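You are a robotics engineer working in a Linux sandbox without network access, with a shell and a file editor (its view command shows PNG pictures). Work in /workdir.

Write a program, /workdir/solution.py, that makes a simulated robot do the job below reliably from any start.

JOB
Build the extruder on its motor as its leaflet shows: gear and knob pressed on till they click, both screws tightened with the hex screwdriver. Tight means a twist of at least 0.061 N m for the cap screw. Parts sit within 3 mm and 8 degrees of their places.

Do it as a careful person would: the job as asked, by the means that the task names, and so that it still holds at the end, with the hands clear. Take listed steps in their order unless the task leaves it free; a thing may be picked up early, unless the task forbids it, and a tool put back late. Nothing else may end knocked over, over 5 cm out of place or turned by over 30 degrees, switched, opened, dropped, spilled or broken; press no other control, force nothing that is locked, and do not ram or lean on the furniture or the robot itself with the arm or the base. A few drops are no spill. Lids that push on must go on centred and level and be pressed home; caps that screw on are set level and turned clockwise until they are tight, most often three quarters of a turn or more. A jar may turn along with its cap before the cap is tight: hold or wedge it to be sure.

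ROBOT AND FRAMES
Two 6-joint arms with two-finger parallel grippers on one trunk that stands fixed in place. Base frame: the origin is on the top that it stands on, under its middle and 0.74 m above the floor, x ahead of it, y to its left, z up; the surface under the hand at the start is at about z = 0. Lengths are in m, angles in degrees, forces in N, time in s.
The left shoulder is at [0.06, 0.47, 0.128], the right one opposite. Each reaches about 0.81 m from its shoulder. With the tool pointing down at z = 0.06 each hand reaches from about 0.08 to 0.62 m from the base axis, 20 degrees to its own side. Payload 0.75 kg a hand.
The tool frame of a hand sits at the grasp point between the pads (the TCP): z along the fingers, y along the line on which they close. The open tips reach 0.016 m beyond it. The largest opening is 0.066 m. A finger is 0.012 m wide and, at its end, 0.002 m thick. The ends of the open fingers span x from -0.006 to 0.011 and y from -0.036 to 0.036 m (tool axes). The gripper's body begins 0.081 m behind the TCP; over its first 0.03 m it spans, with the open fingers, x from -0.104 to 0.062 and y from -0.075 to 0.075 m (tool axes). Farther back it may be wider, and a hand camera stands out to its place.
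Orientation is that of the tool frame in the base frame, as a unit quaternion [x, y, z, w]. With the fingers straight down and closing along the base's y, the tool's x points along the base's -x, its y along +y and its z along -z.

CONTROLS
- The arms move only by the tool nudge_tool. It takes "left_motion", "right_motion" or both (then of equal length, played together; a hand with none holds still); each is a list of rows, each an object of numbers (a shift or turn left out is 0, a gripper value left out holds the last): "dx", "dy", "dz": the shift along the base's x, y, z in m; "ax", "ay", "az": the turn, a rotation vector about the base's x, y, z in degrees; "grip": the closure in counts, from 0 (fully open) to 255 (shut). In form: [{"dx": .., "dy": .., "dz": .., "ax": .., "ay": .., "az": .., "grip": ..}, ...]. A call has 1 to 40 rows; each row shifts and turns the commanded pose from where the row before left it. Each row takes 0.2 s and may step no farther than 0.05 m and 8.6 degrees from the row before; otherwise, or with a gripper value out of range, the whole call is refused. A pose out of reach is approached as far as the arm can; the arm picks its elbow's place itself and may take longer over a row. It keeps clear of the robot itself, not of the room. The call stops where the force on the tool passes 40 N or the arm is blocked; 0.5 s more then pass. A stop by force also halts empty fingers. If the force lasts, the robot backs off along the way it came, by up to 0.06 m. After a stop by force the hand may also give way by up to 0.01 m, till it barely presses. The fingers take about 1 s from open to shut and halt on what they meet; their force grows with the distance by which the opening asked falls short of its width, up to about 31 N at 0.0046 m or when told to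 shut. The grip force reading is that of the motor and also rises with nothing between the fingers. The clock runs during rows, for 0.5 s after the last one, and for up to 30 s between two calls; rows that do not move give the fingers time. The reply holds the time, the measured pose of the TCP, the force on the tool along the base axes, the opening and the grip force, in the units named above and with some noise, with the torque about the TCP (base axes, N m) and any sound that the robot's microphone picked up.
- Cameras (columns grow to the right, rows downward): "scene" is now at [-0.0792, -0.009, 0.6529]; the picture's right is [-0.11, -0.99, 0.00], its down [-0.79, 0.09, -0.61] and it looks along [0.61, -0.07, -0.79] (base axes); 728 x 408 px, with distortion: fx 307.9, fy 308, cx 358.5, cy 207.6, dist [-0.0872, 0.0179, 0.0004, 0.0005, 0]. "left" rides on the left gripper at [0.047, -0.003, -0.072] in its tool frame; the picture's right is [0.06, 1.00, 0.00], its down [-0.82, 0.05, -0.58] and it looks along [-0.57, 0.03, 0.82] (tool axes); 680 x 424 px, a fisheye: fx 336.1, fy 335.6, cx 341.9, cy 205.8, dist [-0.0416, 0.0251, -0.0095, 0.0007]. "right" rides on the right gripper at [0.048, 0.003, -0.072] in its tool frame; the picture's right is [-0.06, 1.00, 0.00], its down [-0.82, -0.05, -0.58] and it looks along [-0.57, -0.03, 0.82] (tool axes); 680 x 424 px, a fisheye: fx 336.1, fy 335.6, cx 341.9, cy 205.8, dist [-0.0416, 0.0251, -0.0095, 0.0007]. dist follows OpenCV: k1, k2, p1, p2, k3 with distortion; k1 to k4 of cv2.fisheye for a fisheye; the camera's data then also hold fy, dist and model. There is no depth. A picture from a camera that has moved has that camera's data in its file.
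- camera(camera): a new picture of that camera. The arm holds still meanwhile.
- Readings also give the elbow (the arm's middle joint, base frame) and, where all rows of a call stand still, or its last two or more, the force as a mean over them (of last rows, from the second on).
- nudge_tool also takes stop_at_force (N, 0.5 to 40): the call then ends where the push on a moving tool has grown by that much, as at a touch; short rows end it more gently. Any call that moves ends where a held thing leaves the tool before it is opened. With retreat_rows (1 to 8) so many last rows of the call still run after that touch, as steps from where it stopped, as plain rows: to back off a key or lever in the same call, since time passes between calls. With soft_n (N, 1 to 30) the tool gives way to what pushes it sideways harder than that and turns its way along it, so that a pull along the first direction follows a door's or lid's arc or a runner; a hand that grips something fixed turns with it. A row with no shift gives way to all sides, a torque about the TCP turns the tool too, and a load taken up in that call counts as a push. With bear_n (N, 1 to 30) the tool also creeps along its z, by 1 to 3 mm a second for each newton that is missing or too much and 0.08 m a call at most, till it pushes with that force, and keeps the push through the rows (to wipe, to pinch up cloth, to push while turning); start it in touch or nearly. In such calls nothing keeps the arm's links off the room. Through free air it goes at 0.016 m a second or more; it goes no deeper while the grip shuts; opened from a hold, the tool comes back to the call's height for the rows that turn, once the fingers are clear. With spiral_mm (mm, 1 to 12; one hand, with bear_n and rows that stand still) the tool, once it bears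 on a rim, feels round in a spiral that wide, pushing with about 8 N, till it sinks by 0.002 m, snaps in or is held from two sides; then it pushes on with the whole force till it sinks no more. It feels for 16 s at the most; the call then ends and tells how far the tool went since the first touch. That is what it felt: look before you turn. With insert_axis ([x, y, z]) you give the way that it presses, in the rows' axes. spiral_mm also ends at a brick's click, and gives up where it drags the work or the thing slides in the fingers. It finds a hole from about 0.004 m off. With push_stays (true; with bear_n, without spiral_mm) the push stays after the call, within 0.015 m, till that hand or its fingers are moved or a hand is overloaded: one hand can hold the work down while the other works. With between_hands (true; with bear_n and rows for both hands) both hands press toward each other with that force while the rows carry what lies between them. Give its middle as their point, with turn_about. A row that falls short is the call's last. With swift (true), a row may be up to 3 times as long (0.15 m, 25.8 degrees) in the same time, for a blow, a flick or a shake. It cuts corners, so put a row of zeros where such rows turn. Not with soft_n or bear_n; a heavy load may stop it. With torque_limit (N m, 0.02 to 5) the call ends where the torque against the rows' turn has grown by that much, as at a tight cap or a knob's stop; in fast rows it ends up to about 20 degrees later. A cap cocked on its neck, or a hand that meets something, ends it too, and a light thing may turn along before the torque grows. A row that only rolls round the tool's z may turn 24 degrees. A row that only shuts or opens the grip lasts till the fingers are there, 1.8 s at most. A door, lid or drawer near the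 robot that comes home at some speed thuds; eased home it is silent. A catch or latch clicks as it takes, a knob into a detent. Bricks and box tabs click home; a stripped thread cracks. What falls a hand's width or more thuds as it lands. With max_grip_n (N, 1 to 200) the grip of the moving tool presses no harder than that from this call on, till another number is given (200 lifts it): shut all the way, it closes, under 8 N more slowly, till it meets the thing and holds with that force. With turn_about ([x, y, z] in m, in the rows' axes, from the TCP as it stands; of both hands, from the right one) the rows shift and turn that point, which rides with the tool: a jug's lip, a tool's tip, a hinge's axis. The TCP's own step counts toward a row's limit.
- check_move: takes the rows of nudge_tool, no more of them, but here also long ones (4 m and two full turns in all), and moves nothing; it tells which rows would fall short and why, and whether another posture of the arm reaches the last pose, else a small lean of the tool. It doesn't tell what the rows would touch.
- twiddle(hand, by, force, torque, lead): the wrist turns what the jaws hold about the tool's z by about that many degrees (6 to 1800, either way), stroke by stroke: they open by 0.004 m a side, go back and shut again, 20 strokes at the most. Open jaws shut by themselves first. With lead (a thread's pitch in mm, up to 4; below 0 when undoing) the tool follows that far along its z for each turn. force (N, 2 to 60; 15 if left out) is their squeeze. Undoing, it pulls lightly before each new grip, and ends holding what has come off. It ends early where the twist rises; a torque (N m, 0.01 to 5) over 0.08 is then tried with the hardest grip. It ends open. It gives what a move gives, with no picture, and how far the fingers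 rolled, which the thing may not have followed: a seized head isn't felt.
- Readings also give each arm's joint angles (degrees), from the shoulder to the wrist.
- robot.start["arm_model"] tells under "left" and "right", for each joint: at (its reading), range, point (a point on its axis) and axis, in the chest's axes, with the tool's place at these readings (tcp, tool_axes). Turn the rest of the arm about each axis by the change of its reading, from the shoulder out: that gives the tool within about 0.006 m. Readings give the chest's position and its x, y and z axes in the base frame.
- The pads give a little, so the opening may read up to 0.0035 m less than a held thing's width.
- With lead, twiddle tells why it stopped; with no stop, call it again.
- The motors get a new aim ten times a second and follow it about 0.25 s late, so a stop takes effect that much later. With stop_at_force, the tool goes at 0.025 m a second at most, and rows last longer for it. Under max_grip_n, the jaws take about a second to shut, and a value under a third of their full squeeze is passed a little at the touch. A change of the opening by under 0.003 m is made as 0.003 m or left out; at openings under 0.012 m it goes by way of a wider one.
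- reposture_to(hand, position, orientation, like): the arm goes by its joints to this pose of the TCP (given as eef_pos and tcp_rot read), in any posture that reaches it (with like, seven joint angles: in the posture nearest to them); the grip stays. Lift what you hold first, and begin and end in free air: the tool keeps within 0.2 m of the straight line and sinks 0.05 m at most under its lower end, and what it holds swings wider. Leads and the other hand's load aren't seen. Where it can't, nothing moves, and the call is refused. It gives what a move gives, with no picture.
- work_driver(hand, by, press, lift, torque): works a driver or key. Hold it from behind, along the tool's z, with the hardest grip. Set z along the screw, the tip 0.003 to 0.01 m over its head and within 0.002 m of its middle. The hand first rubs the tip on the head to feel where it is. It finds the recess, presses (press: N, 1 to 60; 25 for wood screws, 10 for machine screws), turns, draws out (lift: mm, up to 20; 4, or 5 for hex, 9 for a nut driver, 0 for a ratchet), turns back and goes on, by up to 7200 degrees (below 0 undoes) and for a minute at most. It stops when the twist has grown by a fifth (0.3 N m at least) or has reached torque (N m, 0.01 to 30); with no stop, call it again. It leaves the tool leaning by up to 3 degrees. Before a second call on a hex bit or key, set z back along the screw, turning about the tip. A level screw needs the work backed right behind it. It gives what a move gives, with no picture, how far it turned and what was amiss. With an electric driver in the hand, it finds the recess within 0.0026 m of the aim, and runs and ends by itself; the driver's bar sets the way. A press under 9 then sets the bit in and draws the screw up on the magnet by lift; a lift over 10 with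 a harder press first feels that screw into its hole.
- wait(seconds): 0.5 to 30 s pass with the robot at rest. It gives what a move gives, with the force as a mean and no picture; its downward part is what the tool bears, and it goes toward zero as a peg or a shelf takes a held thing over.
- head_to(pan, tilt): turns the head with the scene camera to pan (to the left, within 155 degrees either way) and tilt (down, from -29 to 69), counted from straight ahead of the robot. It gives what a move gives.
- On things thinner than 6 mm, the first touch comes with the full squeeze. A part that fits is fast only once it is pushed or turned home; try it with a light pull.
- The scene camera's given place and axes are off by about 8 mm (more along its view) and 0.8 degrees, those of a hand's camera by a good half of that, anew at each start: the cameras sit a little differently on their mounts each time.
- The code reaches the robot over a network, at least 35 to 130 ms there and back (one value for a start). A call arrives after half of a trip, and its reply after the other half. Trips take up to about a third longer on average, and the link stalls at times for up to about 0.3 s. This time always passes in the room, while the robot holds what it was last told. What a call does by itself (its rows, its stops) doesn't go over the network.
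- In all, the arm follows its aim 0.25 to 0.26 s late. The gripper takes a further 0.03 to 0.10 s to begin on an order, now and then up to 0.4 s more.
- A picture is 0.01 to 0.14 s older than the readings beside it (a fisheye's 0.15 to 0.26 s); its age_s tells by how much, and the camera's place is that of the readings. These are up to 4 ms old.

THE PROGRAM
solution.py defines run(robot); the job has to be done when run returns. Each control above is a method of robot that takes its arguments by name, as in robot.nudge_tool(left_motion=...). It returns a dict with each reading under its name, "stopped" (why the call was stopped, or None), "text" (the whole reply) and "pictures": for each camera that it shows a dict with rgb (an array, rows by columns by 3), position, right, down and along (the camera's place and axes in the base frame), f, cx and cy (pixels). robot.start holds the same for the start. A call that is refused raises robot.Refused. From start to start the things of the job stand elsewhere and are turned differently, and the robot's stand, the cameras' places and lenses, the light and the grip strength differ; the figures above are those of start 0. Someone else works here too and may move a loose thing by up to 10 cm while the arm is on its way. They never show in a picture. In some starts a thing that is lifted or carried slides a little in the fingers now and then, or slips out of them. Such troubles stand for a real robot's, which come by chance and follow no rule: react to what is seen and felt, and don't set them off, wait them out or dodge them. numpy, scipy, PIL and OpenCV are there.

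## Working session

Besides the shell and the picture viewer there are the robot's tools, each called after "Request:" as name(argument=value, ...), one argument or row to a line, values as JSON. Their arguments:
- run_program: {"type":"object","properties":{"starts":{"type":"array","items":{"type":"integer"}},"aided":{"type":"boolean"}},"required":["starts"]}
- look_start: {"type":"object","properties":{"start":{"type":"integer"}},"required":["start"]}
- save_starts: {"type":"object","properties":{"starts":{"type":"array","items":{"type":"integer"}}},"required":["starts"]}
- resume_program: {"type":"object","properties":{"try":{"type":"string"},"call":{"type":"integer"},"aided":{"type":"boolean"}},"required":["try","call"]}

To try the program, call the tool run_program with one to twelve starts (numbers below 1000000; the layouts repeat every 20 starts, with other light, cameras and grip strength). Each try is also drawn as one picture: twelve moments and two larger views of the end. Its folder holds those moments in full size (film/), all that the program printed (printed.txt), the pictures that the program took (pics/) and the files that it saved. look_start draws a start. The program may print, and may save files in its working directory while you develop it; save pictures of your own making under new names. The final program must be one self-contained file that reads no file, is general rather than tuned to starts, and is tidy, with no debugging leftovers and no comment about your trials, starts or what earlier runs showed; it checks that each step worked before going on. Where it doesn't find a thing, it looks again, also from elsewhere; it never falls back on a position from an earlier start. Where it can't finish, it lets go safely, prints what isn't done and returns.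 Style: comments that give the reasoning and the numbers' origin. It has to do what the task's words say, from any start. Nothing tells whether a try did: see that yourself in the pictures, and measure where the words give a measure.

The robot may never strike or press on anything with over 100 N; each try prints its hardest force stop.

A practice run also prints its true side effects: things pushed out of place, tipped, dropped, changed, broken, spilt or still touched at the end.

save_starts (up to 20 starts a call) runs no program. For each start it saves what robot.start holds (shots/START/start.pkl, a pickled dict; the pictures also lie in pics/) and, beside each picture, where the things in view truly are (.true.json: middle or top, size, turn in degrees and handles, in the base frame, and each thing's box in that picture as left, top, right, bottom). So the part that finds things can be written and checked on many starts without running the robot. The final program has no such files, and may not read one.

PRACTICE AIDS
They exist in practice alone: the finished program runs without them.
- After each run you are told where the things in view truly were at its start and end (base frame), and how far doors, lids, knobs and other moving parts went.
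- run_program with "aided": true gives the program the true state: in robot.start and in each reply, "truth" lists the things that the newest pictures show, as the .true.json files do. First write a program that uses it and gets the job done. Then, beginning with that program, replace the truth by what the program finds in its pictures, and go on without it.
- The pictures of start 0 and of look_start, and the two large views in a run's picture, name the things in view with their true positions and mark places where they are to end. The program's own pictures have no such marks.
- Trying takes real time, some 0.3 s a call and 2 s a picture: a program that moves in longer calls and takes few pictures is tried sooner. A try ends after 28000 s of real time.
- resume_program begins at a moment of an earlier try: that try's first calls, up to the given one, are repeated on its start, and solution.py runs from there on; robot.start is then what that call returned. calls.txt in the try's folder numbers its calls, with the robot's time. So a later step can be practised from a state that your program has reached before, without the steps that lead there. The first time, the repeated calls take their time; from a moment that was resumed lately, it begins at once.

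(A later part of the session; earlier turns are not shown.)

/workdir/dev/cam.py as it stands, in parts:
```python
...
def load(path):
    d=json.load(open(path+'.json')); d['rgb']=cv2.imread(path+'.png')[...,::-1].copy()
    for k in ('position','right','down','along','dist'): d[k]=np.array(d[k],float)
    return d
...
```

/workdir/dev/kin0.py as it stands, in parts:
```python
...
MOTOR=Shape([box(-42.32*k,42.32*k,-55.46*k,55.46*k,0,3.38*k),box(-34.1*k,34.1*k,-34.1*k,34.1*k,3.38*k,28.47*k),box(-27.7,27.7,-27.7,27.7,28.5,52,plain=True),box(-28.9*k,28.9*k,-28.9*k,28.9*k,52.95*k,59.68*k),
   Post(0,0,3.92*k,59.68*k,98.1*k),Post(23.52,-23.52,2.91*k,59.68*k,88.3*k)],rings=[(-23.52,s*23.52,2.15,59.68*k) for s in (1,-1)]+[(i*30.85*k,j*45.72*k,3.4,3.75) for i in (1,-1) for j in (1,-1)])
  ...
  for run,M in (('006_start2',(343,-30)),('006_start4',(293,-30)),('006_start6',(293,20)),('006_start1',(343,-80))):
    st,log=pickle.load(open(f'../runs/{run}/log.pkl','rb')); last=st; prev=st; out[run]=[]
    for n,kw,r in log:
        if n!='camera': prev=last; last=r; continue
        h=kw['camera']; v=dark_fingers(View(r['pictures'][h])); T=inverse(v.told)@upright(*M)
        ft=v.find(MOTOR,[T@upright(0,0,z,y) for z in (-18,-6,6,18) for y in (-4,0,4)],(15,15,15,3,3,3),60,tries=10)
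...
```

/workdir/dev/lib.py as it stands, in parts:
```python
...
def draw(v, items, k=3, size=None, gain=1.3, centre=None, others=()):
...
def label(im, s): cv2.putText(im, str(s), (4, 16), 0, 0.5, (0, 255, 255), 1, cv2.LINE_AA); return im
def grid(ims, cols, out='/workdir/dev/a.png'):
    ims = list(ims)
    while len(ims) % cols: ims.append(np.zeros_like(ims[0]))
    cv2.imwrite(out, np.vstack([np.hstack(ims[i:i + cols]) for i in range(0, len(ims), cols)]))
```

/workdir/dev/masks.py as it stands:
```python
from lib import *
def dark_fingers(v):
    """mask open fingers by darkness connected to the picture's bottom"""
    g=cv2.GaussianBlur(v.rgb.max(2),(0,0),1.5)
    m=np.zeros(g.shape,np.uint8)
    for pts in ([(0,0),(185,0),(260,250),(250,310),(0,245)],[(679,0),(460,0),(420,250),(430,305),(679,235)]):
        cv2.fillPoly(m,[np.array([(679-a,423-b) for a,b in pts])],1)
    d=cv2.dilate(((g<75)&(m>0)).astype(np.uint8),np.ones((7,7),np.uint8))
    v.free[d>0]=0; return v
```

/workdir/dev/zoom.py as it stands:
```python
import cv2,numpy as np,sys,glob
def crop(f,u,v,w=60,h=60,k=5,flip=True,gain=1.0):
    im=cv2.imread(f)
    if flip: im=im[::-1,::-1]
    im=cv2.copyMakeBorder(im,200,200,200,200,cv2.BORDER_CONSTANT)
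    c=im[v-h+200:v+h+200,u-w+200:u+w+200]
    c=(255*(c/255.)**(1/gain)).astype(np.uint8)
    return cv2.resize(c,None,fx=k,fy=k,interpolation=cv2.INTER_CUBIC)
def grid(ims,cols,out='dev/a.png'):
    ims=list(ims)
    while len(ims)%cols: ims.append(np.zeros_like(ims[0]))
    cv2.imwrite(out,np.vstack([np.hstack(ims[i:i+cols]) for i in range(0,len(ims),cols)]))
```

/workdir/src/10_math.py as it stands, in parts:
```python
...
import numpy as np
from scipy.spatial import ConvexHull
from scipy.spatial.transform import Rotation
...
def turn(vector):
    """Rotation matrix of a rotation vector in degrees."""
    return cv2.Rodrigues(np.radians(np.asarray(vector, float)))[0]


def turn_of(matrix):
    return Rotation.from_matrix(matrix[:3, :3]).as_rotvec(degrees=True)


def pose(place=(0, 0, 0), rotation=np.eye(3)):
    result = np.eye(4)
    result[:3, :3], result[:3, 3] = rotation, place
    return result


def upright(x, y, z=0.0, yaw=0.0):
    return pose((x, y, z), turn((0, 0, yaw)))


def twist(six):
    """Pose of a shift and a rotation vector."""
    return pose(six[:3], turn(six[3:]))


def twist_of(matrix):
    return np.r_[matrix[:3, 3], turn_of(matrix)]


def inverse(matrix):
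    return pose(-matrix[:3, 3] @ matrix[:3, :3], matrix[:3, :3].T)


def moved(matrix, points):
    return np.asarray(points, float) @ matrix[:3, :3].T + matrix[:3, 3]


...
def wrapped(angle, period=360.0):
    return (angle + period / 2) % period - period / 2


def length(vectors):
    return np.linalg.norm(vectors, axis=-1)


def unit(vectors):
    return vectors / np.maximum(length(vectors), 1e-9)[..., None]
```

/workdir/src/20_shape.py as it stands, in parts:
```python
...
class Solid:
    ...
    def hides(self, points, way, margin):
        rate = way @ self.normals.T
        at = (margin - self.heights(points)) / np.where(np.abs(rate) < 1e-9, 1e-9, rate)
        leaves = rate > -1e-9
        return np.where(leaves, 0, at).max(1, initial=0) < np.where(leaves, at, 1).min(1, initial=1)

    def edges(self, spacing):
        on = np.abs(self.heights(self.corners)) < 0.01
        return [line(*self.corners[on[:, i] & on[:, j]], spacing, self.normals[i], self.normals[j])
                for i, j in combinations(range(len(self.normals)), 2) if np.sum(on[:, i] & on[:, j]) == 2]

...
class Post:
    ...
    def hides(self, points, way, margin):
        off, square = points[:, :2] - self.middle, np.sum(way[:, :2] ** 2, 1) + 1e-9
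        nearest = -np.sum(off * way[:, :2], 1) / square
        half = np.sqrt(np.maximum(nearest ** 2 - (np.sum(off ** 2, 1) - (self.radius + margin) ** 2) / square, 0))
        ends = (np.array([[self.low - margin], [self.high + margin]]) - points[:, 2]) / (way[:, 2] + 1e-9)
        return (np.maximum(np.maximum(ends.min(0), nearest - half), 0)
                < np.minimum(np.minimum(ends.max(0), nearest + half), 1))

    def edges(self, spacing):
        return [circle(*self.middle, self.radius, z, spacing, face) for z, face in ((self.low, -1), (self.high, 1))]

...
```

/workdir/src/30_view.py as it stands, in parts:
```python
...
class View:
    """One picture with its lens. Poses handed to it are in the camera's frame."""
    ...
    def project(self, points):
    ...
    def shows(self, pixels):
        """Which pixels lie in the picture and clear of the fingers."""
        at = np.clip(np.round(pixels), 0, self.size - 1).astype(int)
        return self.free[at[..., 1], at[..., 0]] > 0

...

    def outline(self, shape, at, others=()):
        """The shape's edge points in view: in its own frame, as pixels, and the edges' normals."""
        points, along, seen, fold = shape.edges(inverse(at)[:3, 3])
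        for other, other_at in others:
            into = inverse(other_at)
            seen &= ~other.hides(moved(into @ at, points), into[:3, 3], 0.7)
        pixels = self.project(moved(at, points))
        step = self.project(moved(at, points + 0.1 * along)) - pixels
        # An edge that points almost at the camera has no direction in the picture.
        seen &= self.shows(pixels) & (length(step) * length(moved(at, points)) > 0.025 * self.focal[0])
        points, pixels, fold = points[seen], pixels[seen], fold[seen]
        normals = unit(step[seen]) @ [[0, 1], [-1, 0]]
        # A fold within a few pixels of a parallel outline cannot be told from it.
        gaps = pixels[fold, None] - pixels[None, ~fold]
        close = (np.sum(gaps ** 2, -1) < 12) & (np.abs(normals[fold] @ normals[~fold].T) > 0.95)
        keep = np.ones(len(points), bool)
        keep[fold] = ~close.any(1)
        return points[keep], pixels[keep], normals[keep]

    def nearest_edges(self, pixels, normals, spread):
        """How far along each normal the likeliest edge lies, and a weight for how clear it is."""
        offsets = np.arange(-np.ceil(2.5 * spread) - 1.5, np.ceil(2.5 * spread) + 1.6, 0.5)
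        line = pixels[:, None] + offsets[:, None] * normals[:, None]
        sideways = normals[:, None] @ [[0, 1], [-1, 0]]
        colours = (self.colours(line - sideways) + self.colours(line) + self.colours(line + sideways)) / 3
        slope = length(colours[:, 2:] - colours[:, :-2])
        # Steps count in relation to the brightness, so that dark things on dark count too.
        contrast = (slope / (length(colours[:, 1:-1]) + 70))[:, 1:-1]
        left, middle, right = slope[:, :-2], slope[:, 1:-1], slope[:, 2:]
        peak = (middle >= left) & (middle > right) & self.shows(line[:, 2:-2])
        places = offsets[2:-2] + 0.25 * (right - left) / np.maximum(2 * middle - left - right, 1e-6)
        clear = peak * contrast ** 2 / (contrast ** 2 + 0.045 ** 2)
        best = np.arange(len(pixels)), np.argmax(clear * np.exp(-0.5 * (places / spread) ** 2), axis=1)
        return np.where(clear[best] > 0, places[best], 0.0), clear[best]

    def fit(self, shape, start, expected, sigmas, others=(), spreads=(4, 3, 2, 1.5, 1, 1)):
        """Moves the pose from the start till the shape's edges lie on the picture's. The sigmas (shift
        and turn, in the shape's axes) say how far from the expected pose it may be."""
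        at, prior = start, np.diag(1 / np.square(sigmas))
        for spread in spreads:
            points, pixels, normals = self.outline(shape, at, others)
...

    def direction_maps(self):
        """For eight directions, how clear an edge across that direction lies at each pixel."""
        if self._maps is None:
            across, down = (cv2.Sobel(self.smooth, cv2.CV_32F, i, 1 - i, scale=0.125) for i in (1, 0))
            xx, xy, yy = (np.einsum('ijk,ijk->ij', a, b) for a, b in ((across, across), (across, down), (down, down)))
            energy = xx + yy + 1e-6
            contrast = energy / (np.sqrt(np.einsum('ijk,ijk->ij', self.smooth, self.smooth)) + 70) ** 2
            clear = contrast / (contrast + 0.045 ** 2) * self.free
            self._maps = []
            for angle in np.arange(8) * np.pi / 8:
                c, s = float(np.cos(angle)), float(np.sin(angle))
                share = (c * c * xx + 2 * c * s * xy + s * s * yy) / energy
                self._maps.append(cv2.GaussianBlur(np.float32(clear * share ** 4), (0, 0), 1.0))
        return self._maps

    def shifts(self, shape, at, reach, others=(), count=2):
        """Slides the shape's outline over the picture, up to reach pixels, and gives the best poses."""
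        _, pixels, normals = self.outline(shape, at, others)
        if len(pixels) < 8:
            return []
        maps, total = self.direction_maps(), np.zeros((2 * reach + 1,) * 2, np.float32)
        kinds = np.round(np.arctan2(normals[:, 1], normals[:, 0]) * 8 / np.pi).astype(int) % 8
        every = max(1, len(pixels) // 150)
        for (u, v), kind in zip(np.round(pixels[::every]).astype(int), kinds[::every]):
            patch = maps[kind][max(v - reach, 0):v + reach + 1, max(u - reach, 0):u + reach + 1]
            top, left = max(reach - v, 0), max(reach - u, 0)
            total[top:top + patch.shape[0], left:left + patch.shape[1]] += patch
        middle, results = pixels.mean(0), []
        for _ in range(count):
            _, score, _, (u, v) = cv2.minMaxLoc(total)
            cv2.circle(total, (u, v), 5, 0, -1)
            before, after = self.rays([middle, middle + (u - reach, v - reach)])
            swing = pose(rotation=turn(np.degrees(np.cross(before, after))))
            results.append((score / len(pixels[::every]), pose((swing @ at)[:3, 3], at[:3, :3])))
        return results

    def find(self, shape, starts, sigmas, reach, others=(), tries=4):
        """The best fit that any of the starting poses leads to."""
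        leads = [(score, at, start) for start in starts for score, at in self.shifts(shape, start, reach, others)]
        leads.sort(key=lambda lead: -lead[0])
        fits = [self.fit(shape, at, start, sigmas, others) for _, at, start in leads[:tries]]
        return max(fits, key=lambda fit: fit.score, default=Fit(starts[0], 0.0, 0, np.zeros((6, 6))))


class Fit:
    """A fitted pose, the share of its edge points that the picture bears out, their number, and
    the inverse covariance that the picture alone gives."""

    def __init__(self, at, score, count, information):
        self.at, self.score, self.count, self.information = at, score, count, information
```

```bash
cd /workdir; cat > src/15_arm.py <<'EOF'


# ---------------------------------------------------------------------------------------------
# The arms' geometry, from robot.start["arm_model"]
# ---------------------------------------------------------------------------------------------

SHOULDERS = {'left': np.array([60.0, 470.0, 128.0]), 'right': np.array([60.0, -470.0, 128.0])}
UPPER_ARM, FOREARM, HAND = np.array([60.0, 0.0, 300.0]), 300.0, 199.7
DOWN = pose(rotation=np.diag([-1.0, 1.0, -1.0]))      # fingers straight down, closing along y


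def links(hand, joints):
    """The frames after each of the six joints, and last the tool's."""
    frames, frame = [], pose(SHOULDERS[hand])
    steps = ((0, 0, 0), (0, 0, 0), UPPER_ARM, (0, 0, 0), (0, 0, FOREARM), (0, 0, 0))
    for step, axis, angle in zip(steps, (2, 1, 1, 2, 1, 2), joints):
        frame = frame @ pose(step, turn(angle * np.eye(3)[axis]))
        frames.append(frame)
    return frames + [frame @ pose((0, 0, HAND))]


def tool_at(hand, joints):
    return links(hand, joints)[-1]


def joints_for(hand, tool):
    """The joint angles that put the tool there, with the elbow up."""
    wrist = moved(tool, (0, 0, -HAND)) - SHOULDERS[hand]
    upper, kink = length(UPPER_ARM), np.arctan2(UPPER_ARM[0], UPPER_ARM[2])
    bend = np.arccos(np.clip((wrist @ wrist - upper ** 2 - FOREARM ** 2) / (2 * upper * FOREARM), -1, 1))
    lean = np.arctan2(length(wrist[:2]), wrist[2]) - np.arctan2(FOREARM * np.sin(bend), upper + FOREARM * np.cos(bend))
    waist, shoulder, elbow = np.degrees([np.arctan2(wrist[1], wrist[0]), lean - kink, bend + kink])
    rest = (turn((0, 0, waist)) @ turn((0, shoulder + elbow, 0))).T @ tool[:3, :3]
    return np.r_[waist, shoulder, elbow, np.degrees([np.arctan2(rest[1, 2], rest[0, 2]), np.arccos(np.clip(rest[2, 2], -1, 1)),
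                                                      np.arctan2(rest[2, 1], -rest[2, 0])])]
EOF
cd dev; cat > kin1.py <<'EOF'
from kin0 import *
from scipy.optimize import least_squares
D=pickle.load(open('kin0.pkl','rb'))
def jq(h,q):
    s=1 if h=='right' else -1
    return np.array([s*q[0],q[1],q[3],s*q[4],q[5],s*q[6]])
for run,obs in D.items():
  for h in ('right','left'):
    O=[o for o in obs if o['h']==h and o['score']>0.5]
    M0=np.mean([twist_of(inverse(o['tool'])@o['told']) for o in O],0)
    def dq(o,p):
        tool=upright(*(np.array(o['M'])+p[:2]))@inverse(o['at'])@inverse(twist(M0)@twist(p[2:8]))
        return wrapped(joints_for(h,tool)-joints_for(h,o['tool']))
    def res(p):
        d=np.array([dq(o,p) for o in O]); return np.r_[((d-d.mean(0))/0.3).ravel(),p[:2]/3,p[2:5]/4,p[5:8]/0.4,d.mean(0)/2]
    p=least_squares(res,np.zeros(8)).x
    print(run,h,'motor',p[:2],'mount',p[2:])
    if run in ('006_start2','006_start4') or h=='right':
      for o in O: print('   ',np.round(jq(h,o['q'])).astype(int),'dq',dq(o,p),'last',np.round(jq(h,o['q'])-jq(h,o['qprev']),1))
EOF
python3 kin1.py | cut -c1-150
```

```text
006_start2 right motor [-13.48   4.65] mount [ 0.43 -3.6   2.67  0.65  1.    0.52]
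    [60 26 59  0 95 60] dq [-0.04 -1.79  1.18  0.62  2.34 -3.88] last [ 14.6  53.8 -42.3  -0.1 -10.7  14.6]
    [ 56  30  62   1  88 -34] dq [ 0.34 -0.15 -1.21  1.3   2.2  -2.41] last [ -3.3   4.7   3.3   1.1  -7.4 -93.4]
    [ 44   9  98  17  62 -53] dq [ 1.34  0.56 -2.53 -0.63  3.6  -1.66] last [-12.3 -21.2  35.8  15.8 -26.5 -18.7]
    [ 65  -1 114 -11  44  26] dq [-0.66 -0.12 -1.32  2.47  3.43 -6.17] last [ 21.2 -10.3  16.2 -27.7 -17.5  78.6]
    [ 81  18  88 -26  72  88] dq [-0.18 -0.55 -0.35  1.36  2.52 -5.5 ] last [ 15.8  19.7 -27.  -15.5  27.6  62.1]
    [ 71 -17 114  -6  69  27] dq [ 0.67  0.89 -1.98  0.15  3.12 -2.39] last [-10.3 -35.3  26.5  19.9  -2.4 -61.1]
    [ 51  27  64   1  90 -88] dq [ 0.34 -1.15  0.63  1.98  1.51 -2.55] last [ -19.7   43.9  -49.5    7.3   21.3 -115.5]
    [ 36  -2  94   9  83 -55] dq [ 0.9   0.19 -1.41  1.2   2.4  -3.67] last [-15.  -28.7  29.7   8.2  -7.1  33.5]
    [ 57  31  51  -1  99 117] dq [-0.35  1.14 -2.86  1.37  4.42 -4.37] last [ 21.1  32.4 -43.6 -10.1  15.7 171.8]
    [57 31 64  0 86 37] dq [ 0.12 -0.47 -0.39  0.7   1.71 -2.43] last [ -0.3  -0.2  13.    1.3 -12.7 -80.1]
    [57 24 73  0 83 36] dq [-0.13  0.4  -1.43  1.12  2.72 -4.14] last [ 0.   0.  -0.4 -0.2  0.4 -0.2]
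    [57 25 73  0 82 36] dq [-0.04  0.6  -1.69  1.21  2.78 -4.02] last [ 0.   0.  -1.4 -0.6  1.7 -0.1]
    [56 26 70  0 85 36] dq [-0.16 -1.77  1.9   1.24  0.01 -4.16] last [ 0.5  0.5 -0.9 -1.4  0.4  1.6]
    [57 26 70 -1 86 36] dq [ 0.21 -1.31  1.28  0.83  0.09 -3.76] last [-0.1 -0.8  1.9 -0.1 -0.9 -0.6]
    [57 26 73  0 83 36] dq [ 0.23  0.17 -1.44  1.02  2.55 -3.87] last [-0.6  0.   1.4  0.  -0.6 -0.6]
006_start2 left motor [-1.2   1.09] mount [-3.41 -6.97  1.52 -0.01  0.53  0.44]
    [-63  40  35   0 105 -63] dq [-0.66 -0.41  0.87  2.39 -0.76  0.7 ] last [-18.1  68.5 -67.1   0.3  -0.8 -17.8]
    [-60  46  35  -1 100  30] dq [-0.65  0.59 -0.95  2.09 -0.17  0.25] last [ 3.1  6.3  0.  -1.1 -5.3 92.8]
    [-50  17  87 -15  63  46] dq [-0.71  0.31 -0.73  2.78  0.07  0.06] last [ 10.  -28.7  51.9 -13.9 -37.   15.6]
    [-69   9 102  13  47 -30] dq [-0.59  0.01  0.05  1.88 -0.19  1.05] last [-19.1  -8.3  15.   27.5 -15.8 -76.1]
    [-82  31  68  25  79 -86] dq [-0.62  0.27 -0.09  1.98 -0.2   1.33] last [-13.   21.7 -34.1  12.7  31.8 -55.3]
    [-74  -6 103   8  69 -31] dq [-1.03  0.63 -0.41  2.79 -0.43 -0.04] last [  7.7 -36.5  35.3 -17.5  -9.5  54.7]
    [-55  41  40  -1 100  85] dq [-0.65 -0.13  0.24  1.94 -0.81  0.32] last [ 19.4  46.9 -62.9  -9.   31.1 116. ]
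    [-44   6  86  -8  84  48] dq [-0.85  0.28 -0.67  2.25 -0.18  0.34] last [ 11.4 -35.5  45.4  -7.  -16.8 -37.3]
    [ -60   38   39    1  104 -120] dq [-0.66  0.76 -1.21  2.29  0.21  1.14] last [ -17.    32.1  -47.1    9.5   20.6 -167.7]
    [-60  44  39   0  97 -40] dq [-0.69  0.32 -0.5   2.4  -0.38  0.65] last [ 0.2  6.2  0.1 -1.3 -7.2 79.6]
006_start4 right motor [0.32 2.3 ] mount [ 1.2  -3.    1.12 -0.    0.21  0.02]
    [65 20 69  0 91 65] dq [-1.13  0.63 -0.59  2.2   0.37 -2.41] last [ 20.3  47.6 -32.7  -0.3 -14.5  20.3]
    [ 62  24  72   1  84 -28] dq [-0.91  0.13  0.08  2.07 -0.44 -2.01] last [ -3.7   4.8   2.8   1.   -7.1 -93.5]
    [ 50   2 107  16  57 -47] dq [-0.81  0.42 -0.37  2.15 -0.08 -1.93] last [-11.5 -22.   35.7  15.1 -27.  -18.8]
    [ 74  -4 118 -16  45  38] dq [-1.46  0.61 -0.51  2.8   0.04 -2.84] last [ 23.7  -6.8  10.7 -31.7 -12.4  84.7]
    [ 88  18  89 -26  74  94] dq [-1.51  0.2  -0.11  2.53 -0.11 -2.88] last [ 13.8  22.  -29.3 -10.8  29.1  56.9]
    [ 81 -18 116  -9  70  38] dq [-1.4   0.84 -0.32  2.18 -0.31 -2.32] last [ -6.2 -36.1  27.   17.2  -3.6 -56. ]
    [ 56  20  75   1  86 -84] dq [-0.89  0.    0.29  2.19 -0.52 -1.98] last [ -25.6   38.8  -40.9   10.4   16.  -122.7]
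    [ 42  -9 102   9  82 -50] dq [-0.76  0.54 -0.45  2.13 -0.07 -1.89] last [-14.1 -29.6  27.4   7.5  -4.6  34.7]
    [ 62  24  62  -1  94 122] dq [-1.33  0.57 -0.5   2.38  0.25 -2.59] last [ 20.6  33.2 -40.3  -9.8  12.7 171.5]
    [62 24 73  0 82 42] dq [-0.67 -0.86  1.5   1.63 -1.73 -1.81] last [ -0.4   0.1  11.4   1.4 -12.1 -80. ]
    [62 19 82  0 80 42] dq [-1.07  0.52 -0.35  2.09 -0.14 -2.21] last [ 0.   0.   0.  -0.4  0.2 -0.1]
    [62 20 80  0 80 41] dq [-1.13  0.49 -0.31  2.21 -0.16 -2.29] last [-0.2  0.3 -1.1 -0.4  1.7 -0.2]
    [61 20 78  0 82 40] dq [-0.73 -1.1   2.13  1.74 -2.41 -1.91] last [ 0.3  0.5 -1.  -1.   0.4  1.6]
    [62 20 80 -1 82 41] dq [-1.18  0.43 -0.23  2.28 -0.29 -2.38] last [ 0.  -1.   2.  -0.2 -1.2 -0.5]
    [62 20 81  0 80 41] dq [-1.1   0.53 -0.41  2.19 -0.1  -2.28] last [-0.7  0.   0.9  0.   0.  -0.1]
006_start4 left motor [-2.5  -5.03] mount [-1.43  1.22  9.98  0.09 -0.35 -0.2 ]
    [-68  36  42   0 102 -67] dq [-0.09 -0.19 -0.12 -1.15 -0.74  0.64] last [-22.3  64.6 -60.4   0.2  -3.7 -22.1]
    [-55  12  95 -14  59  40] dq [-0.36  0.56 -1.46 -0.67 -0.01 -0.07] last [  9.3 -26.2  45.5 -12.7 -34.   15.2]
    [-77   6 106  17  48 -40] dq [ 0.28  0.1  -0.43 -1.97 -0.9   1.55] last [-21.2  -5.5  10.6  30.2 -11.1 -80.7]
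    [-88  30  70  26  80 -92] dq [-0.02  0.37 -0.66 -1.3  -0.61  1.32] last [-11.4  23.3 -35.3   9.2  32.2 -51.4]
    [-83  -8 105  10  71 -40] dq [-0.57  1.04 -1.24 -0.67 -0.56 -0.68] last [  4.7 -37.   35.  -15.9  -9.4  51.4]
    [-60  33  56  -1  94  80] dq [ 0.04  0.29 -0.7  -1.75 -0.71  0.62] last [ 23.7  40.1 -49.9 -10.8  22.8 120.7]
    [-50  -1  93  -7  82  41] dq [-0.52  0.78 -1.16 -1.46 -0.72  0.8 ] last [  9.9 -33.5  37.8  -6.2 -11.9 -39. ]
    [ -65   37   40    1  104 -125] dq [-0.07  0.57 -1.33 -1.12 -0.11  1.86] last [ -15.4   38.2  -53.6    8.3   22.1 -166.2]
    [-65  37  51   0  91 -45] dq [ 0.    0.39 -1.28 -1.32 -0.41  0.17] last [  0.2  -0.1  11.6  -1.2 -12.4  79.8]
006_start6 right motor [0.95 4.68] mount [ 3.04 -1.11  0.65  0.3   0.1   0.1 ]
    [ 67  32  48   0 100  67] dq [ 0.52 -0.08 -1.01  0.28 -1.35  1.29] last [ 22.3  60.2 -53.   -0.3  -6.7  22.4]
    [ 64  35  53   1  92 -26] dq [ 0.41  0.17 -1.69  0.61 -1.4   1.72] last [ -3.2   3.5   4.8   1.1  -7.4 -93.3]
    [ 54  10  96  14  60 -42] dq [ 0.85  0.68 -2.54 -0.42 -0.23  1.95] last [ -9.7 -25.2  43.   13.  -32.2 -15.6]
    [ 76   4 108 -16  48  39] dq [ 0.47 -0.41 -0.9   0.97 -1.55  0.76] last [ 21.4  -6.4  11.6 -29.8 -12.2  80.3]
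    [ 88  27  74 -26  79  92] dq [ 0.69  0.21 -1.95  0.75 -0.67  0.85] last [ 12.   23.4 -34.3 -10.3  31.6  53.3]
    [ 83 -10 107  -9  70  40] dq [ 0.61  0.38 -1.68  0.18 -1.53  1.66] last [ -5.3 -36.7  33.5  16.6  -8.8 -52.4]
    [ 59  30  59   1  93 -81] dq [ 0.6  -0.36 -0.71  0.91 -1.89  1.94] last [ -23.4   39.8  -48.3   10.1   22.4 -120.3]
    [ 48  -3  95   8  82 -43] dq [ 0.74  0.6  -2.04  0.33 -0.97  1.16] last [-11.3 -32.9  36.3   6.9 -10.7  37.4]
    [ 65  37  39  -2 104 124] dq [ 0.63  0.3  -1.82  0.3  -0.71  0.67] last [ 17.   40.  -56.   -9.2  22.  167.6]
    [64 28 67  0 85 44] dq [ 0.49 -0.51 -0.32  0.32 -2.07  1.19] last [ 0.   0.  -0.1 -0.1  0.1 -0.1]
006_start6 left motor [-5.17 -7.52] mount [-5.46 -6.47 12.19  0.44  0.02 -0.07]
006_start1 right motor [6.55 4.66] mount [-2.43  0.11  0.7   0.37  0.13  0.25]
    [56 16 74  0 90 56] dq [-0.09 -0.63 -0.85  0.32 -0.7   2.54] last [ 11.2  44.3 -28.3  -0.2 -15.2  11. ]
    [ 53  21  76   1  83 -37] dq [-0.25  0.04 -1.36  0.77 -1.84  2.61] last [ -3.2   5.2   2.8   0.9  -7.5 -92.9]
    [ 38   3 106  18  62 -59] dq [ 0.85  1.25 -3.14 -1.09 -0.34  4.03] last [-14.8 -18.3  29.6  17.6 -21.2 -22.3]
    [ 61  -9 123  -8  43  21] dq [-0.6  -0.22 -1.09  1.57 -1.31  1.23] last [ 22.5 -12.4  17.3 -26.9 -19.   79.7]
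    [ 80   9 101 -27  68  89] dq [ 0.1   0.4  -2.01  0.91 -0.66  1.93] last [ 19.2  18.7 -22.6 -18.6  24.9  68.8]
    [ 66 -26 121  -5  70  22] dq [ 0.91  1.47 -1.81 -0.81 -2.14  5.04] last [-13.9 -35.3  20.4  21.8   2.9 -67.4]
    [ 47  19  78   1  85 -93] dq [-0.15 -0.28 -0.97  1.23 -1.5   3.73] last [ -19.1   44.6  -43.5    6.    15.  -114.8]
    [ 29  -7 100  10  84 -62] dq [ 0.67  1.38 -2.34  0.54 -1.36  1.61] last [-18.  -25.7  22.3   8.7  -1.7  30.8]
    [ 54  20  68  -1  92 114] dq [-0.07  0.82 -2.46  0.31 -0.69  1.48] last [ 24.7  27.2 -32.2 -10.5   8.8 175.5]
    [53 21 78  0 81 33] dq [ 0.1   0.35 -1.99  0.18 -1.05  3.66] last [ -0.3   0.4  10.1   1.3 -11.2 -80.1]
    [53 16 86  0 78 33] dq [-0.05  0.15 -1.42  0.49 -1.57  2.68] last [ 0.   0.   0.  -0.2  0.2 -0.2]
    [53 16 86  0 78 33] dq [-0.03 -0.05 -1.14  0.82 -1.96  2.67] last [ 0.   0.3 -0.9 -0.9  1.5  0. ]
    [53 18 82  0 81 32] dq [-0.19 -0.13 -1.05  0.65 -1.77  2.59] last [ 0.5  0.5 -0.9 -1.5  0.3  1.8]
    [53 17 83 -1 81 33] dq [ 0.01  0.49 -1.79  0.41 -1.44  2.7 ] last [ 0.  -0.7  1.3 -0.1 -0.6 -0.5]
    [53 17 85  0 79 32] dq [ 0.06 -0.1  -1.37  0.58 -1.67  2.42] last [-0.7  0.1  0.7  0.  -0.3 -0.5]
006_start1 left motor [-3.37  1.04] mount [-0.76 -4.95 10.55  0.03 -0.41 -0.26]
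```

```bash
cd /workdir/dev; cat > kin2.py <<'EOF'
from kin0 import *
D=pickle.load(open('kin0.pkl','rb'))
for run,obs in D.items():
    st,log=pickle.load(open(f'../runs/{run}/log.pkl','rb')); pics=[r['pictures'][kw['camera']] for n,kw,r in log if n=='camera']
    for o,p in zip(obs,pics):
        v=dark_fingers(View(p)); best=Fit(o['at'],o['score'],o['count'],o['info']); s0=best.score
        if s0<0.5:
            T=inverse(v.told)@upright(*o['M'])
            best=v.find(MOTOR,[T@upright(0,0,z,y)@pose(rotation=turn((a,b,0))) for z in (-18,-6,6,18) for y in (-4,0,4) for a,b in ((2,0),(-2,0),(0,2),(0,-2))],(15,15,15,3,3,3),70,tries=14)
        for rnd in range(3):
            cur=best
            for z in (59,20):
              for w in ((1,0,0),(-1,0,0),(0,1,0),(0,-1,0)):
                s=cur.at@pose((0,0,z))@pose(rotation=turn(1.5*np.array(w)))@pose((0,0,-z))
                f=v.fit(MOTOR,s,s,(15,15,15,3,3,3),spreads=(2,1.5,1,1,1,1))
                if f.score>best.score: best=f
            if best.score<cur.score+0.004: break
        print(round(s0,2),round(best.score,2),np.round(turn_of(inverse(o['at'])@best.at),1),end=' | ')
        o.update(at=best.at,score=best.score,count=best.count,info=best.information)
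pickle.dump(D,open('kin0.pkl','wb'))
EOF
python3 kin2.py | cut -c1-1500; python3 kin1.py | cut -c1-150 | head -56
```

```text
0.6 0.6 [-0.  -0.1 -0. ] | 0.62 0.62 [ 0. -0.  0.] | 0.65 0.65 [0. 0. 0.] | 0.67 0.67 [0. 0. 0.] | 0.7 0.7 [0. 0. 0.] | 0.68 0.68 [0. 0. 0.] | 0.7 0.7 [0. 0. 0.] | 0.69 0.69 [-0. -0. -0.] | 0.71 0.72 [ 0. -0.  0.] | 0.59 0.59 [0. 0. 0.] | 0.52 0.52 [ 0.2 -0.   0. ] | 0.52 0.52 [0. 0. 0.] | 0.55 0.55 [0. 0. 0.] | 0.53 0.53 [-0. -0.  0.] | 0.51 0.51 [-0.1 -0.  -0. ] | 0.68 0.68 [0. 0. 0.] | 0.63 0.63 [0. 0. 0.] | 0.67 0.67 [0. 0. 0.] | 0.67 0.67 [0. 0. 0.] | 0.73 0.73 [-0.  0.  0.] | 0.73 0.73 [-0.  0. -0.] | 0.73 0.73 [0. 0. 0.] | 0.72 0.72 [0. 0. 0.] | 0.73 0.73 [0. 0. 0.] | 0.66 0.66 [0. 0. 0.] | 0.66 0.66 [ 0. -0. -0.] | 0.66 0.66 [-0. -0. -0.] | 0.69 0.69 [0. 0. 0.] | 0.71 0.72 [ 0. -0. -0.] | 0.69 0.69 [ 0. -0. -0.] | 0.74 0.74 [0. 0. 0.] | 0.78 0.78 [0. 0. 0.] | 0.71 0.71 [-0. -0. -0.] | 0.73 0.73 [-0. -0.  0.] | 0.64 0.64 [ 0.1 -0.4  0. ] | 0.61 0.61 [ 0. -0. -0.] | 0.59 0.59 [0. 0. 0.] | 0.59 0.6 [-0.4  0.1 -0. ] | 0.58 0.58 [0. 0. 0.] | 0.63 0.63 [-0.  0. -0.] | 0.7 0.7 [0. 0. 0.] | 0.43 0.51 [-1.4  0.9  1.4] | 0.77 0.77 [ 0. -0.  0.] | 0.73 0.73 [-0. -0.  0.] | 0.75 0.75 [0. 0. 0.] | 0.75 0.75 [ 0. -0.  0.] | 0.8 0.8 [0. 0. 0.] | 0.77 0.77 [0. 0. 0.] | 0.81 0.81 [0. 0. 0.] | 0.7 0.7 [0. 0. 0.] | 0.65 0.65 [-0.  0.  0.] | 0.55 0.55 [0. 0. 0.] | 0.67 0.67 [0. 0. 0.] | 0.62 0.62 [-0.  0. -0.] | 0.63 0.63 [0. 0. 0.] | 0.68 0.68 [0. 0. 0.] | 0.74 0.74 [0. 0. 0.] | 0.73 0.73 [-0. -0. -0.] | 0.67 0.67 [-0.  0. -0.] | 0.42 0.61 [-1.7 -0.4 -0.1] | 0.57 0.59 [-0.4  0.1 -0.1] |
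006_start2 right motor [-13.53   4.69] mount [ 0.47 -3.41  2.52  0.66  0.99  0.51]
    [60 26 59  0 95 60] dq [-0.16 -1.74  1.15  0.77  2.35 -3.99] last [ 14.6  53.8 -42.3  -0.1 -10.7  14.6]
    [ 56  30  62   1  88 -34] dq [ 0.33 -0.16 -1.16  1.31  2.16 -2.41] last [ -3.3   4.7   3.3   1.1  -7.4 -93.4]
    [ 44   9  98  17  62 -53] dq [ 1.34  0.58 -2.5  -0.61  3.57 -1.68] last [-12.3 -21.2  35.8  15.8 -26.5 -18.7]
    [ 65  -1 114 -11  44  26] dq [-0.66 -0.1  -1.29  2.48  3.37 -6.17] last [ 21.2 -10.3  16.2 -27.7 -17.5  78.6]
    [ 81  18  88 -26  72  88] dq [-0.17 -0.54 -0.31  1.35  2.47 -5.48] last [ 15.8  19.7 -27.  -15.5  27.6  62.1]
    [ 71 -17 114  -6  69  27] dq [ 0.67  0.89 -1.94  0.16  3.07 -2.39] last [-10.3 -35.3  26.5  19.9  -2.4 -61.1]
    [ 51  27  64   1  90 -88] dq [ 0.34 -1.14  0.65  1.99  1.48 -2.55] last [ -19.7   43.9  -49.5    7.3   21.3 -115.5]
    [ 36  -2  94   9  83 -55] dq [ 0.89  0.2  -1.36  1.23  2.35 -3.69] last [-15.  -28.7  29.7   8.2  -7.1  33.5]
    [ 57  31  51  -1  99 117] dq [-0.32  1.15 -2.8   1.35  4.37 -4.33] last [ 21.1  32.4 -43.6 -10.1  15.7 171.8]
    [57 31 64  0 86 37] dq [ 0.13 -0.49 -0.31  0.71  1.64 -2.42] last [ -0.3  -0.2  13.    1.3 -12.7 -80.1]
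    [57 24 73  0 83 36] dq [-0.05  0.55 -1.67  1.03  2.94 -4.04] last [ 0.   0.  -0.4 -0.2  0.4 -0.2]
    [57 25 73  0 82 36] dq [-0.03  0.58 -1.62  1.22  2.71 -4.01] last [ 0.   0.  -1.4 -0.6  1.7 -0.1]
    [56 26 70  0 85 36] dq [-0.15 -1.79  1.97  1.25 -0.06 -4.16] last [ 0.5  0.5 -0.9 -1.4  0.4  1.6]
    [57 26 70 -1 86 36] dq [ 0.2  -1.33  1.35  0.85  0.03 -3.76] last [-0.1 -0.8  1.9 -0.1 -0.9 -0.6]
    [57 26 73  0 83 36] dq [ 0.18  0.12 -1.31  1.09  2.43 -3.96] last [-0.6  0.   1.4  0.  -0.6 -0.6]
006_start2 left motor [-1.12  1.12] mount [-3.4  -6.95  1.5  -0.01  0.53  0.44]
    [-63  40  35   0 105 -63] dq [-0.65 -0.41  0.87  2.39 -0.76  0.71] last [-18.1  68.5 -67.1   0.3  -0.8 -17.8]
    [-60  46  35  -1 100  30] dq [-0.64  0.59 -0.96  2.09 -0.17  0.26] last [ 3.1  6.3  0.  -1.1 -5.3 92.8]
    [-50  17  87 -15  63  46] dq [-0.7   0.31 -0.74  2.78  0.07  0.07] last [ 10.  -28.7  51.9 -13.9 -37.   15.6]
    [-69   9 102  13  47 -30] dq [-0.58  0.01  0.05  1.88 -0.2   1.07] last [-19.1  -8.3  15.   27.5 -15.8 -76.1]
    [-82  31  68  25  79 -86] dq [-0.62  0.27 -0.09  1.98 -0.2   1.34] last [-13.   21.7 -34.1  12.7  31.8 -55.3]
    [-74  -6 103   8  69 -31] dq [-1.04  0.64 -0.41  2.81 -0.43 -0.07] last [  7.7 -36.5  35.3 -17.5  -9.5  54.7]
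    [-55  41  40  -1 100  85] dq [-0.64 -0.12  0.24  1.94 -0.81  0.33] last [ 19.4  46.9 -62.9  -9.   31.1 116. ]
    [-44   6  86  -8  84  48] dq [-0.84  0.29 -0.67  2.25 -0.18  0.35] last [ 11.4 -35.5  45.4  -7.  -16.8 -37.3]
    [ -60   38   39    1  104 -120] dq [-0.65  0.77 -1.21  2.29  0.21  1.15] last [ -17.    32.1  -47.1    9.5   20.6 -167.7]
    [-60  44  39   0  97 -40] dq [-0.68  0.33 -0.5   2.4  -0.38  0.66] last [ 0.2  6.2  0.1 -1.3 -7.2 79.6]
006_start4 right motor [0.61 1.92] mount [ 1.17 -2.91  0.97  0.    0.22  0.03]
    [65 20 69  0 91 65] dq [-1.19  0.61 -0.53  2.2   0.35 -2.48] last [ 20.3  47.6 -32.7  -0.3 -14.5  20.3]
    [ 62  24  72   1  84 -28] dq [-0.96  0.09  0.18  2.06 -0.51 -2.06] last [ -3.7   4.8   2.8   1.   -7.1 -93.5]
    [ 50   2 107  16  57 -47] dq [-0.87  0.41 -0.33  2.16 -0.11 -2.  ] last [-11.5 -22.   35.7  15.1 -27.  -18.8]
    [ 74  -4 118 -16  45  38] dq [-1.54  0.59 -0.46  2.82  0.   -2.93] last [ 23.7  -6.8  10.7 -31.7 -12.4  84.7]
    [ 88  18  89 -26  74  94] dq [-1.56  0.16 -0.02  2.52 -0.16 -2.91] last [ 13.8  22.  -29.3 -10.8  29.1  56.9]
    [ 81 -18 116  -9  70  38] dq [-1.47  0.79 -0.25  2.17 -0.34 -2.38] last [ -6.2 -36.1  27.   17.2  -3.6 -56. ]
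    [ 56  20  75   1  86 -84] dq [-0.94 -0.04  0.38  2.2  -0.59 -2.04] last [ -25.6   38.8  -40.9   10.4   16.  -122.7]
    [ 42  -9 102   9  82 -50] dq [-0.89  0.51 -0.36  2.18 -0.14 -2.07] last [-14.1 -29.6  27.4   7.5  -4.6  34.7]
    [ 62  24  62  -1  94 122] dq [-1.38  0.53 -0.41  2.38  0.21 -2.64] last [ 20.6  33.2 -40.3  -9.8  12.7 171.5]
    [62 24 73  0 82 42] dq [-0.93 -0.56  1.11  1.91 -1.36 -2.08] last [ -0.4   0.1  11.4   1.4 -12.1 -80. ]
    [62 19 82  0 80 42] dq [-1.12  0.5  -0.3   2.08 -0.16 -2.26] last [ 0.   0.   0.  -0.4  0.2 -0.1]
    [62 20 80  0 80 41] dq [-1.18  0.47 -0.24  2.19 -0.19 -2.33] last [-0.2  0.3 -1.1 -0.4  1.7 -0.2]
    [61 20 78  0 82 40] dq [-0.85 -1.53  2.82  1.83 -3.01 -2.11] last [ 0.3  0.5 -1.  -1.   0.4  1.6]
    [62 20 80 -1 82 41] dq [-1.23  0.4  -0.16  2.27 -0.33 -2.42] last [ 0.  -1.   2.  -0.2 -1.2 -0.5]
    [62 20 81  0 80 41] dq [-1.15  0.5  -0.32  2.18 -0.15 -2.34] last [-0.7  0.   0.9  0.   0.  -0.1]
006_start4 left motor [13.72 14.53] mount [ 5.48 16.2   1.86  0.25 -0.87 -0.54]
    [-68  36  42   0 102 -67] dq [ 1.25 -3.15  7.93 -0.77 -5.29  2.08] last [-22.3  64.6 -60.4   0.2  -3.7 -22.1]
    [-65  38  50  -1  93  25] dq [ 0.28 -0.    0.27  2.33  2.67  1.2 ] last [ 2.9  2.2  7.3 -1.  -9.3 92.4]
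    [-55  12  95 -14  59  40] dq [ 2.23 -0.86  3.89 -1.62 -3.71  3.7 ] last [  9.3 -26.2  45.5 -12.7 -34.   15.2]
    [-77   6 106  17  48 -40] dq [ 2.23 -0.48  3.8  -1.15 -4.6   2.04] last [-21.2  -5.5  10.6  30.2 -11.1 -80.7]
    [-88  30  70  26  80 -92] dq [ 1.83 -0.99  4.93 -0.76 -4.57  1.15] last [-11.4  23.3 -35.3   9.2  32.2 -51.4]
    [-83  -8 105  10  71 -40] dq [ 1.15 -1.15  4.29 -0.23 -3.84  0.29] last [  4.7 -37.   35.  -15.9  -9.4  51.4]
    [-60  33  56  -1  94  80] dq [ 3.42 -4.07  9.58 -1.79 -7.11  4.25] last [ 23.7  40.1 -49.9 -10.8  22.8 120.7]
    [-50  -1  93  -7  82  41] dq [ 2.96 -1.53  4.65 -1.64 -4.18  4.75] last [  9.9 -33.5  37.8  -6.2 -11.9 -39. ]
    [ -65   37   40    1  104 -125] dq [ 2.29 -0.26  3.12 -1.34 -3.12  4.15] last [ -15.4   38.2  -53.6    8.3   22.1 -166.2]
    [-65  37  51   0  91 -45] dq [ 1.24 -2.23  6.18 -0.81 -4.87  1.46] last [  0.2  -0.1  11.6  -1.2 -12.4  79.8]
006_start6 right motor [4.92 2.45] mount [ 2.   -1.11 -1.    0.27  0.27  0.21]
    [ 67  32  48   0 100  67] dq [-0.03  0.22 -1.28  0.27 -1.21  0.77] last [ 22.3  60.2 -53.   -0.3  -6.7  22.4]
```

```bash
cd /workdir/dev; cat > kin3.py <<'EOF'
from kin0 import *
D=pickle.load(open('kin0.pkl','rb')); ims=[]
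for run,idx in (('006_start2',(0,11,12)),('006_start4',(9,11,12))):
    st,log=pickle.load(open(f'../runs/{run}/log.pkl','rb')); pics=[r['pictures'][kw['camera']] for n,kw,r in log if n=='camera']
    for i in idx:
        o=D[run][i]; v=dark_fingers(View(pics[i])); ims.append(label(draw(v,[(MOTOR,o['at'])],2,260),f"{i} {o['score']:.2f} age {pics[i]['age_s']}"))
grid(ims,3)
EOF
python3 kin3.py
```

```text
(no output)
```

View /workdir/dev/a.png

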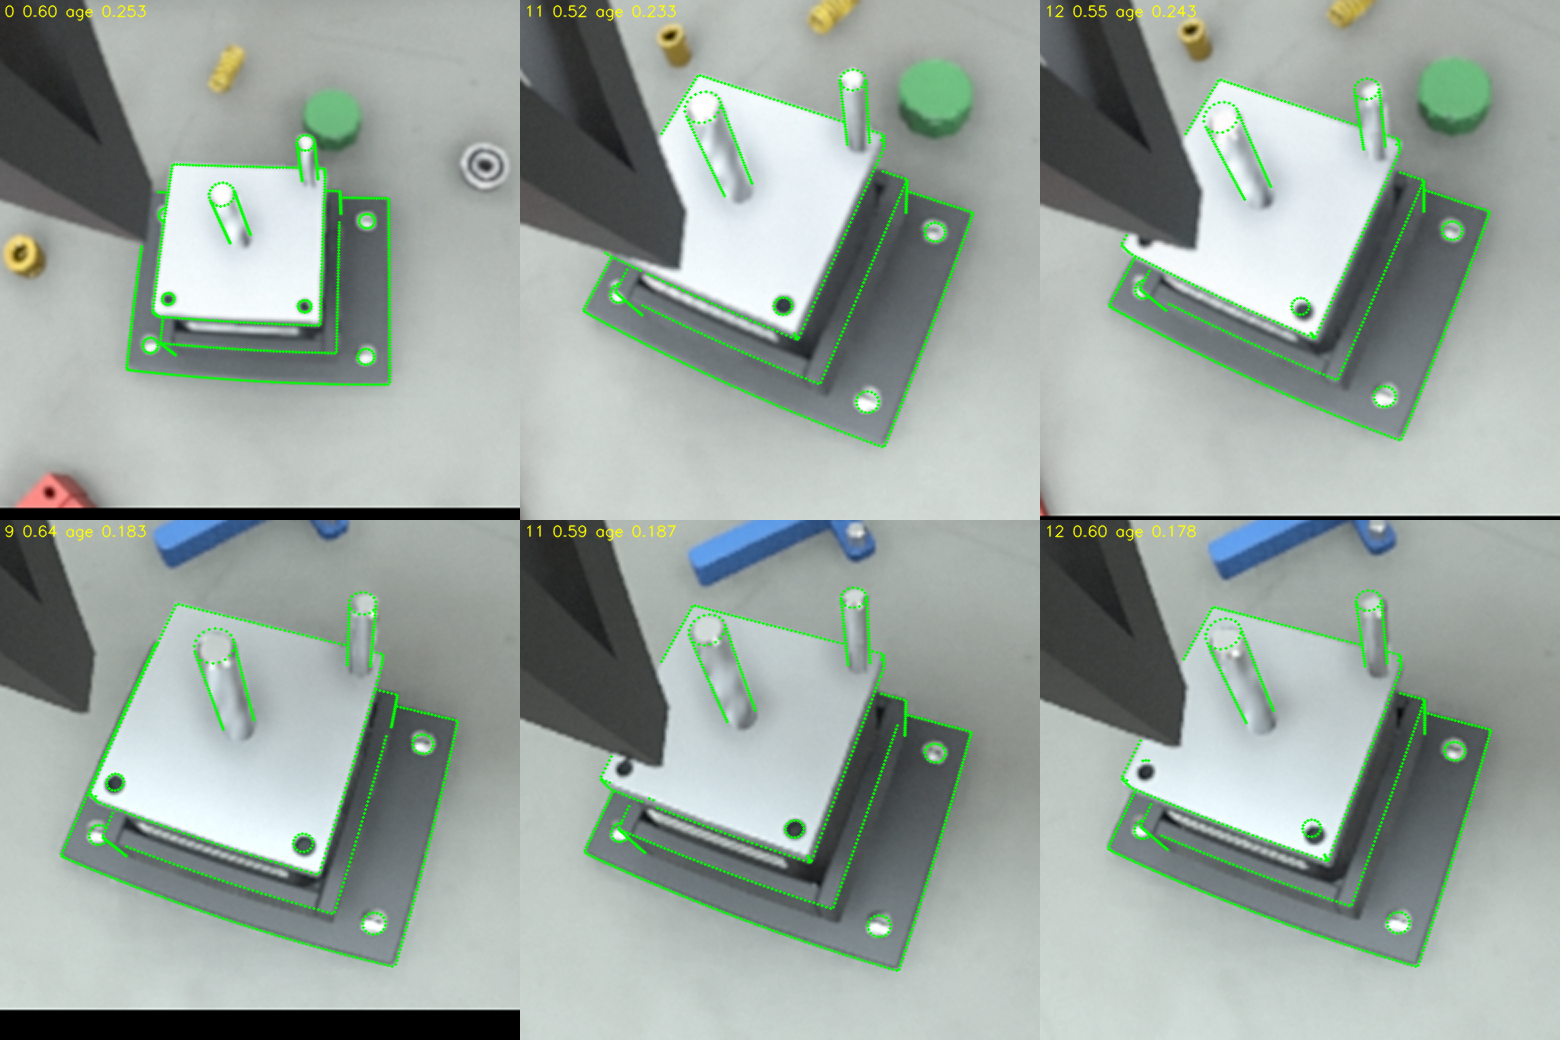

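```bash
cd /workdir; python3 - <<'EOF'
s=open('src/30_view.py').read()
a=s.index("    def outline(");b=s.index("    def direction_maps(")
s=s[:a]+'''    def outline(self, shape, at, others=()):
        """The shape's edge points in view: in its own frame, as pixels, with the edges' normals, and
        with the room along the normal, either way, till halfway to the next parallel edge."""
        points, along, seen, fold = shape.edges(inverse(at)[:3, 3])
        for other, other_at in others:
            into = inverse(other_at)
            seen[seen] = ~other.hides(moved(into @ at, points[seen]), into[:3, 3], 0.7)
        pixels = self.project(moved(at, points))
        step = self.project(moved(at, points + 0.1 * along)) - pixels
        # An edge that points almost at the camera has no direction in the picture.
        seen &= self.shows(pixels) & (length(step) * length(moved(at, points)) > 0.025 * self.focal[0])
        points, pixels, fold = points[seen], pixels[seen], fold[seen]
        normals = unit(step[seen]) @ [[0, 1], [-1, 0]]
        near = cKDTree(pixels).query_pairs(8, output_type='ndarray')
        i, j = np.r_[near, near[:, ::-1]].T
        across = np.sum((pixels[j] - pixels[i]) * normals[i], 1)
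        beside = ((np.abs(np.sum(normals[i] * normals[j], 1)) > 0.95) & (length(points[i] - points[j]) > 0.9)
                  & (length(pixels[j] - pixels[i]) ** 2 - across ** 2 < 6) & (np.abs(across) > 0.4))
        room = np.tile([-99.0, 99.0], (len(points), 1))
        np.maximum.at(room[:, 0], i[beside & (across < 0)], across[beside & (across < 0)] / 2)
        np.minimum.at(room[:, 1], i[beside & (across > 0)], across[beside & (across > 0)] / 2)
        # A fold within two pixels of a parallel edge runs into it.
        keep = ~fold | (np.abs(room).min(1) > 1.0)
        return points[keep], pixels[keep], normals[keep], room[keep]

    def nearest_edges(self, pixels, normals, spread):
        """How far along each normal the likeliest edge lies, and a weight for how clear it is."""
        offsets = np.arange(-np.ceil(2.5 * spread) - 1.5, np.ceil(2.5 * spread) + 1.6, 0.5)
        line = pixels[:, None] + offsets[:, None] * normals[:, None]
        sideways = normals[:, None] @ [[0, 1], [-1, 0]]
        colours = (self.colours(line - sideways) + self.colours(line) + self.colours(line + sideways)) / 3
        slope = length(colours[:, 2:] - colours[:, :-2])
        # Steps count in relation to the brightness, so that dark things on dark count too.
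        contrast = (slope / (length(colours[:, 1:-1]) + 70))[:, 1:-1]
        left, middle, right = slope[:, :-2], slope[:, 1:-1], slope[:, 2:]
        peak = (middle >= left) & (middle > right) & self.shows(line[:, 2:-2])
        places = offsets[2:-2] + 0.25 * (right - left) / np.maximum(2 * middle - left - right, 1e-6)
        clear = peak * contrast ** 2 / (contrast ** 2 + 0.045 ** 2)
        best = np.arange(len(pixels)), np.argmax(clear * np.exp(-0.5 * (places / spread) ** 2), axis=1)
        return np.where(clear[best] > 0, places[best], 0.0), clear[best]

    def fit(self, shape, start, expected, prior, others=(), spreads=(4, 3, 2, 1.5, 1, 1)):
        """Moves the pose from the start till the shape's edges lie on the picture's. The prior is the
        inverse covariance (shift and turn, in the shape's axes) of the expected pose."""
        at = start
        for spread in spreads:
            points, pixels, normals, room = self.outline(shape, at, others)
            if len(points) < 8:
                return Fit(at)
            found, clear = self.nearest_edges(pixels, normals, spread)
            own = (found > room[:, 0]) & (found < room[:, 1]) | (spread > 2)
            shifting = np.stack([np.sum((self.project(moved(at, points + 0.01 * axis)) - pixels) * normals, 1)
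                                 for axis in np.eye(3)], 1) / 0.01
            slopes = np.c_[shifting, np.radians(np.cross(points, shifting))]
            away, step = twist_of(inverse(expected) @ at), np.zeros(6)
            for _ in range(3):
                # Neighbouring points err together, so each counts as good to a pixel only.
                weight = own * clear / (1 + ((found - slopes @ step) / (0.6 * spread)) ** 2) ** 2
                information = slopes.T @ (slopes * weight[:, None])
                pull = slopes.T @ (weight * found)
                step = np.linalg.solve(information + prior, pull - prior @ away)
            at = at @ twist(step)
        support = clear * np.exp(-0.5 * ((found - slopes @ step) / 0.8) ** 2)
        return Fit(at, float(support.mean()), len(points), information, pull - information @ step)

'''+s[b:]
s=s.replace("_, pixels, normals = self.outline(shape, at, others)","_, pixels, normals, _ = self.outline(shape, at, others)")
s=s.replace("def find(self, shape, starts, sigmas,","def find(self, shape, starts, prior,").replace("start, sigmas, others)","start, prior, others)").replace("Fit(starts[0], 0.0, 0, np.zeros((6, 6)))","Fit(starts[0])")
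a=s.index("class Fit:")
s=s[:a]+'''class Fit:
    """A fitted pose, the share of its edge points that the picture bears out, their number, and
    what the picture alone says: an inverse covariance and its pull on the pose."""

    def __init__(self, at, score=0.0, count=0, information=np.zeros((6, 6)), pull=np.zeros(6)):
        self.at, self.score, self.count, self.information, self.pull = at, score, count, information, pull
'''
open('src/30_view.py','w').write(s)
s=open('src/10_math.py').read().replace("import ConvexHull","import ConvexHull, cKDTree"); open('src/10_math.py','w').write(s)
EOF
cd dev; echo "def pri(*s): return np.diag(1/np.square(np.array(s,float)))" >> lib.py
python3 - <<'EOF'
from zoom import *
import glob,os
fs=[f for f in sorted(glob.glob('../runs/004*/pics/*.png')) if not os.path.basename(f).startswith('000')]
f2=[f for f in sorted(glob.glob('../runs/005*/pics/*.png')) if not os.path.basename(f).startswith('000')]
grid([crop(f,u,v,130,130,2,gain=1.7) for f,u,v in ((fs[16],340,250),(fs[17],340,250),(fs[18],340,250),(fs[19],340,250),(f2[13],340,250),(fs[21],340,110))],3,'b.png')
EOF
```

```text
(no output)
```

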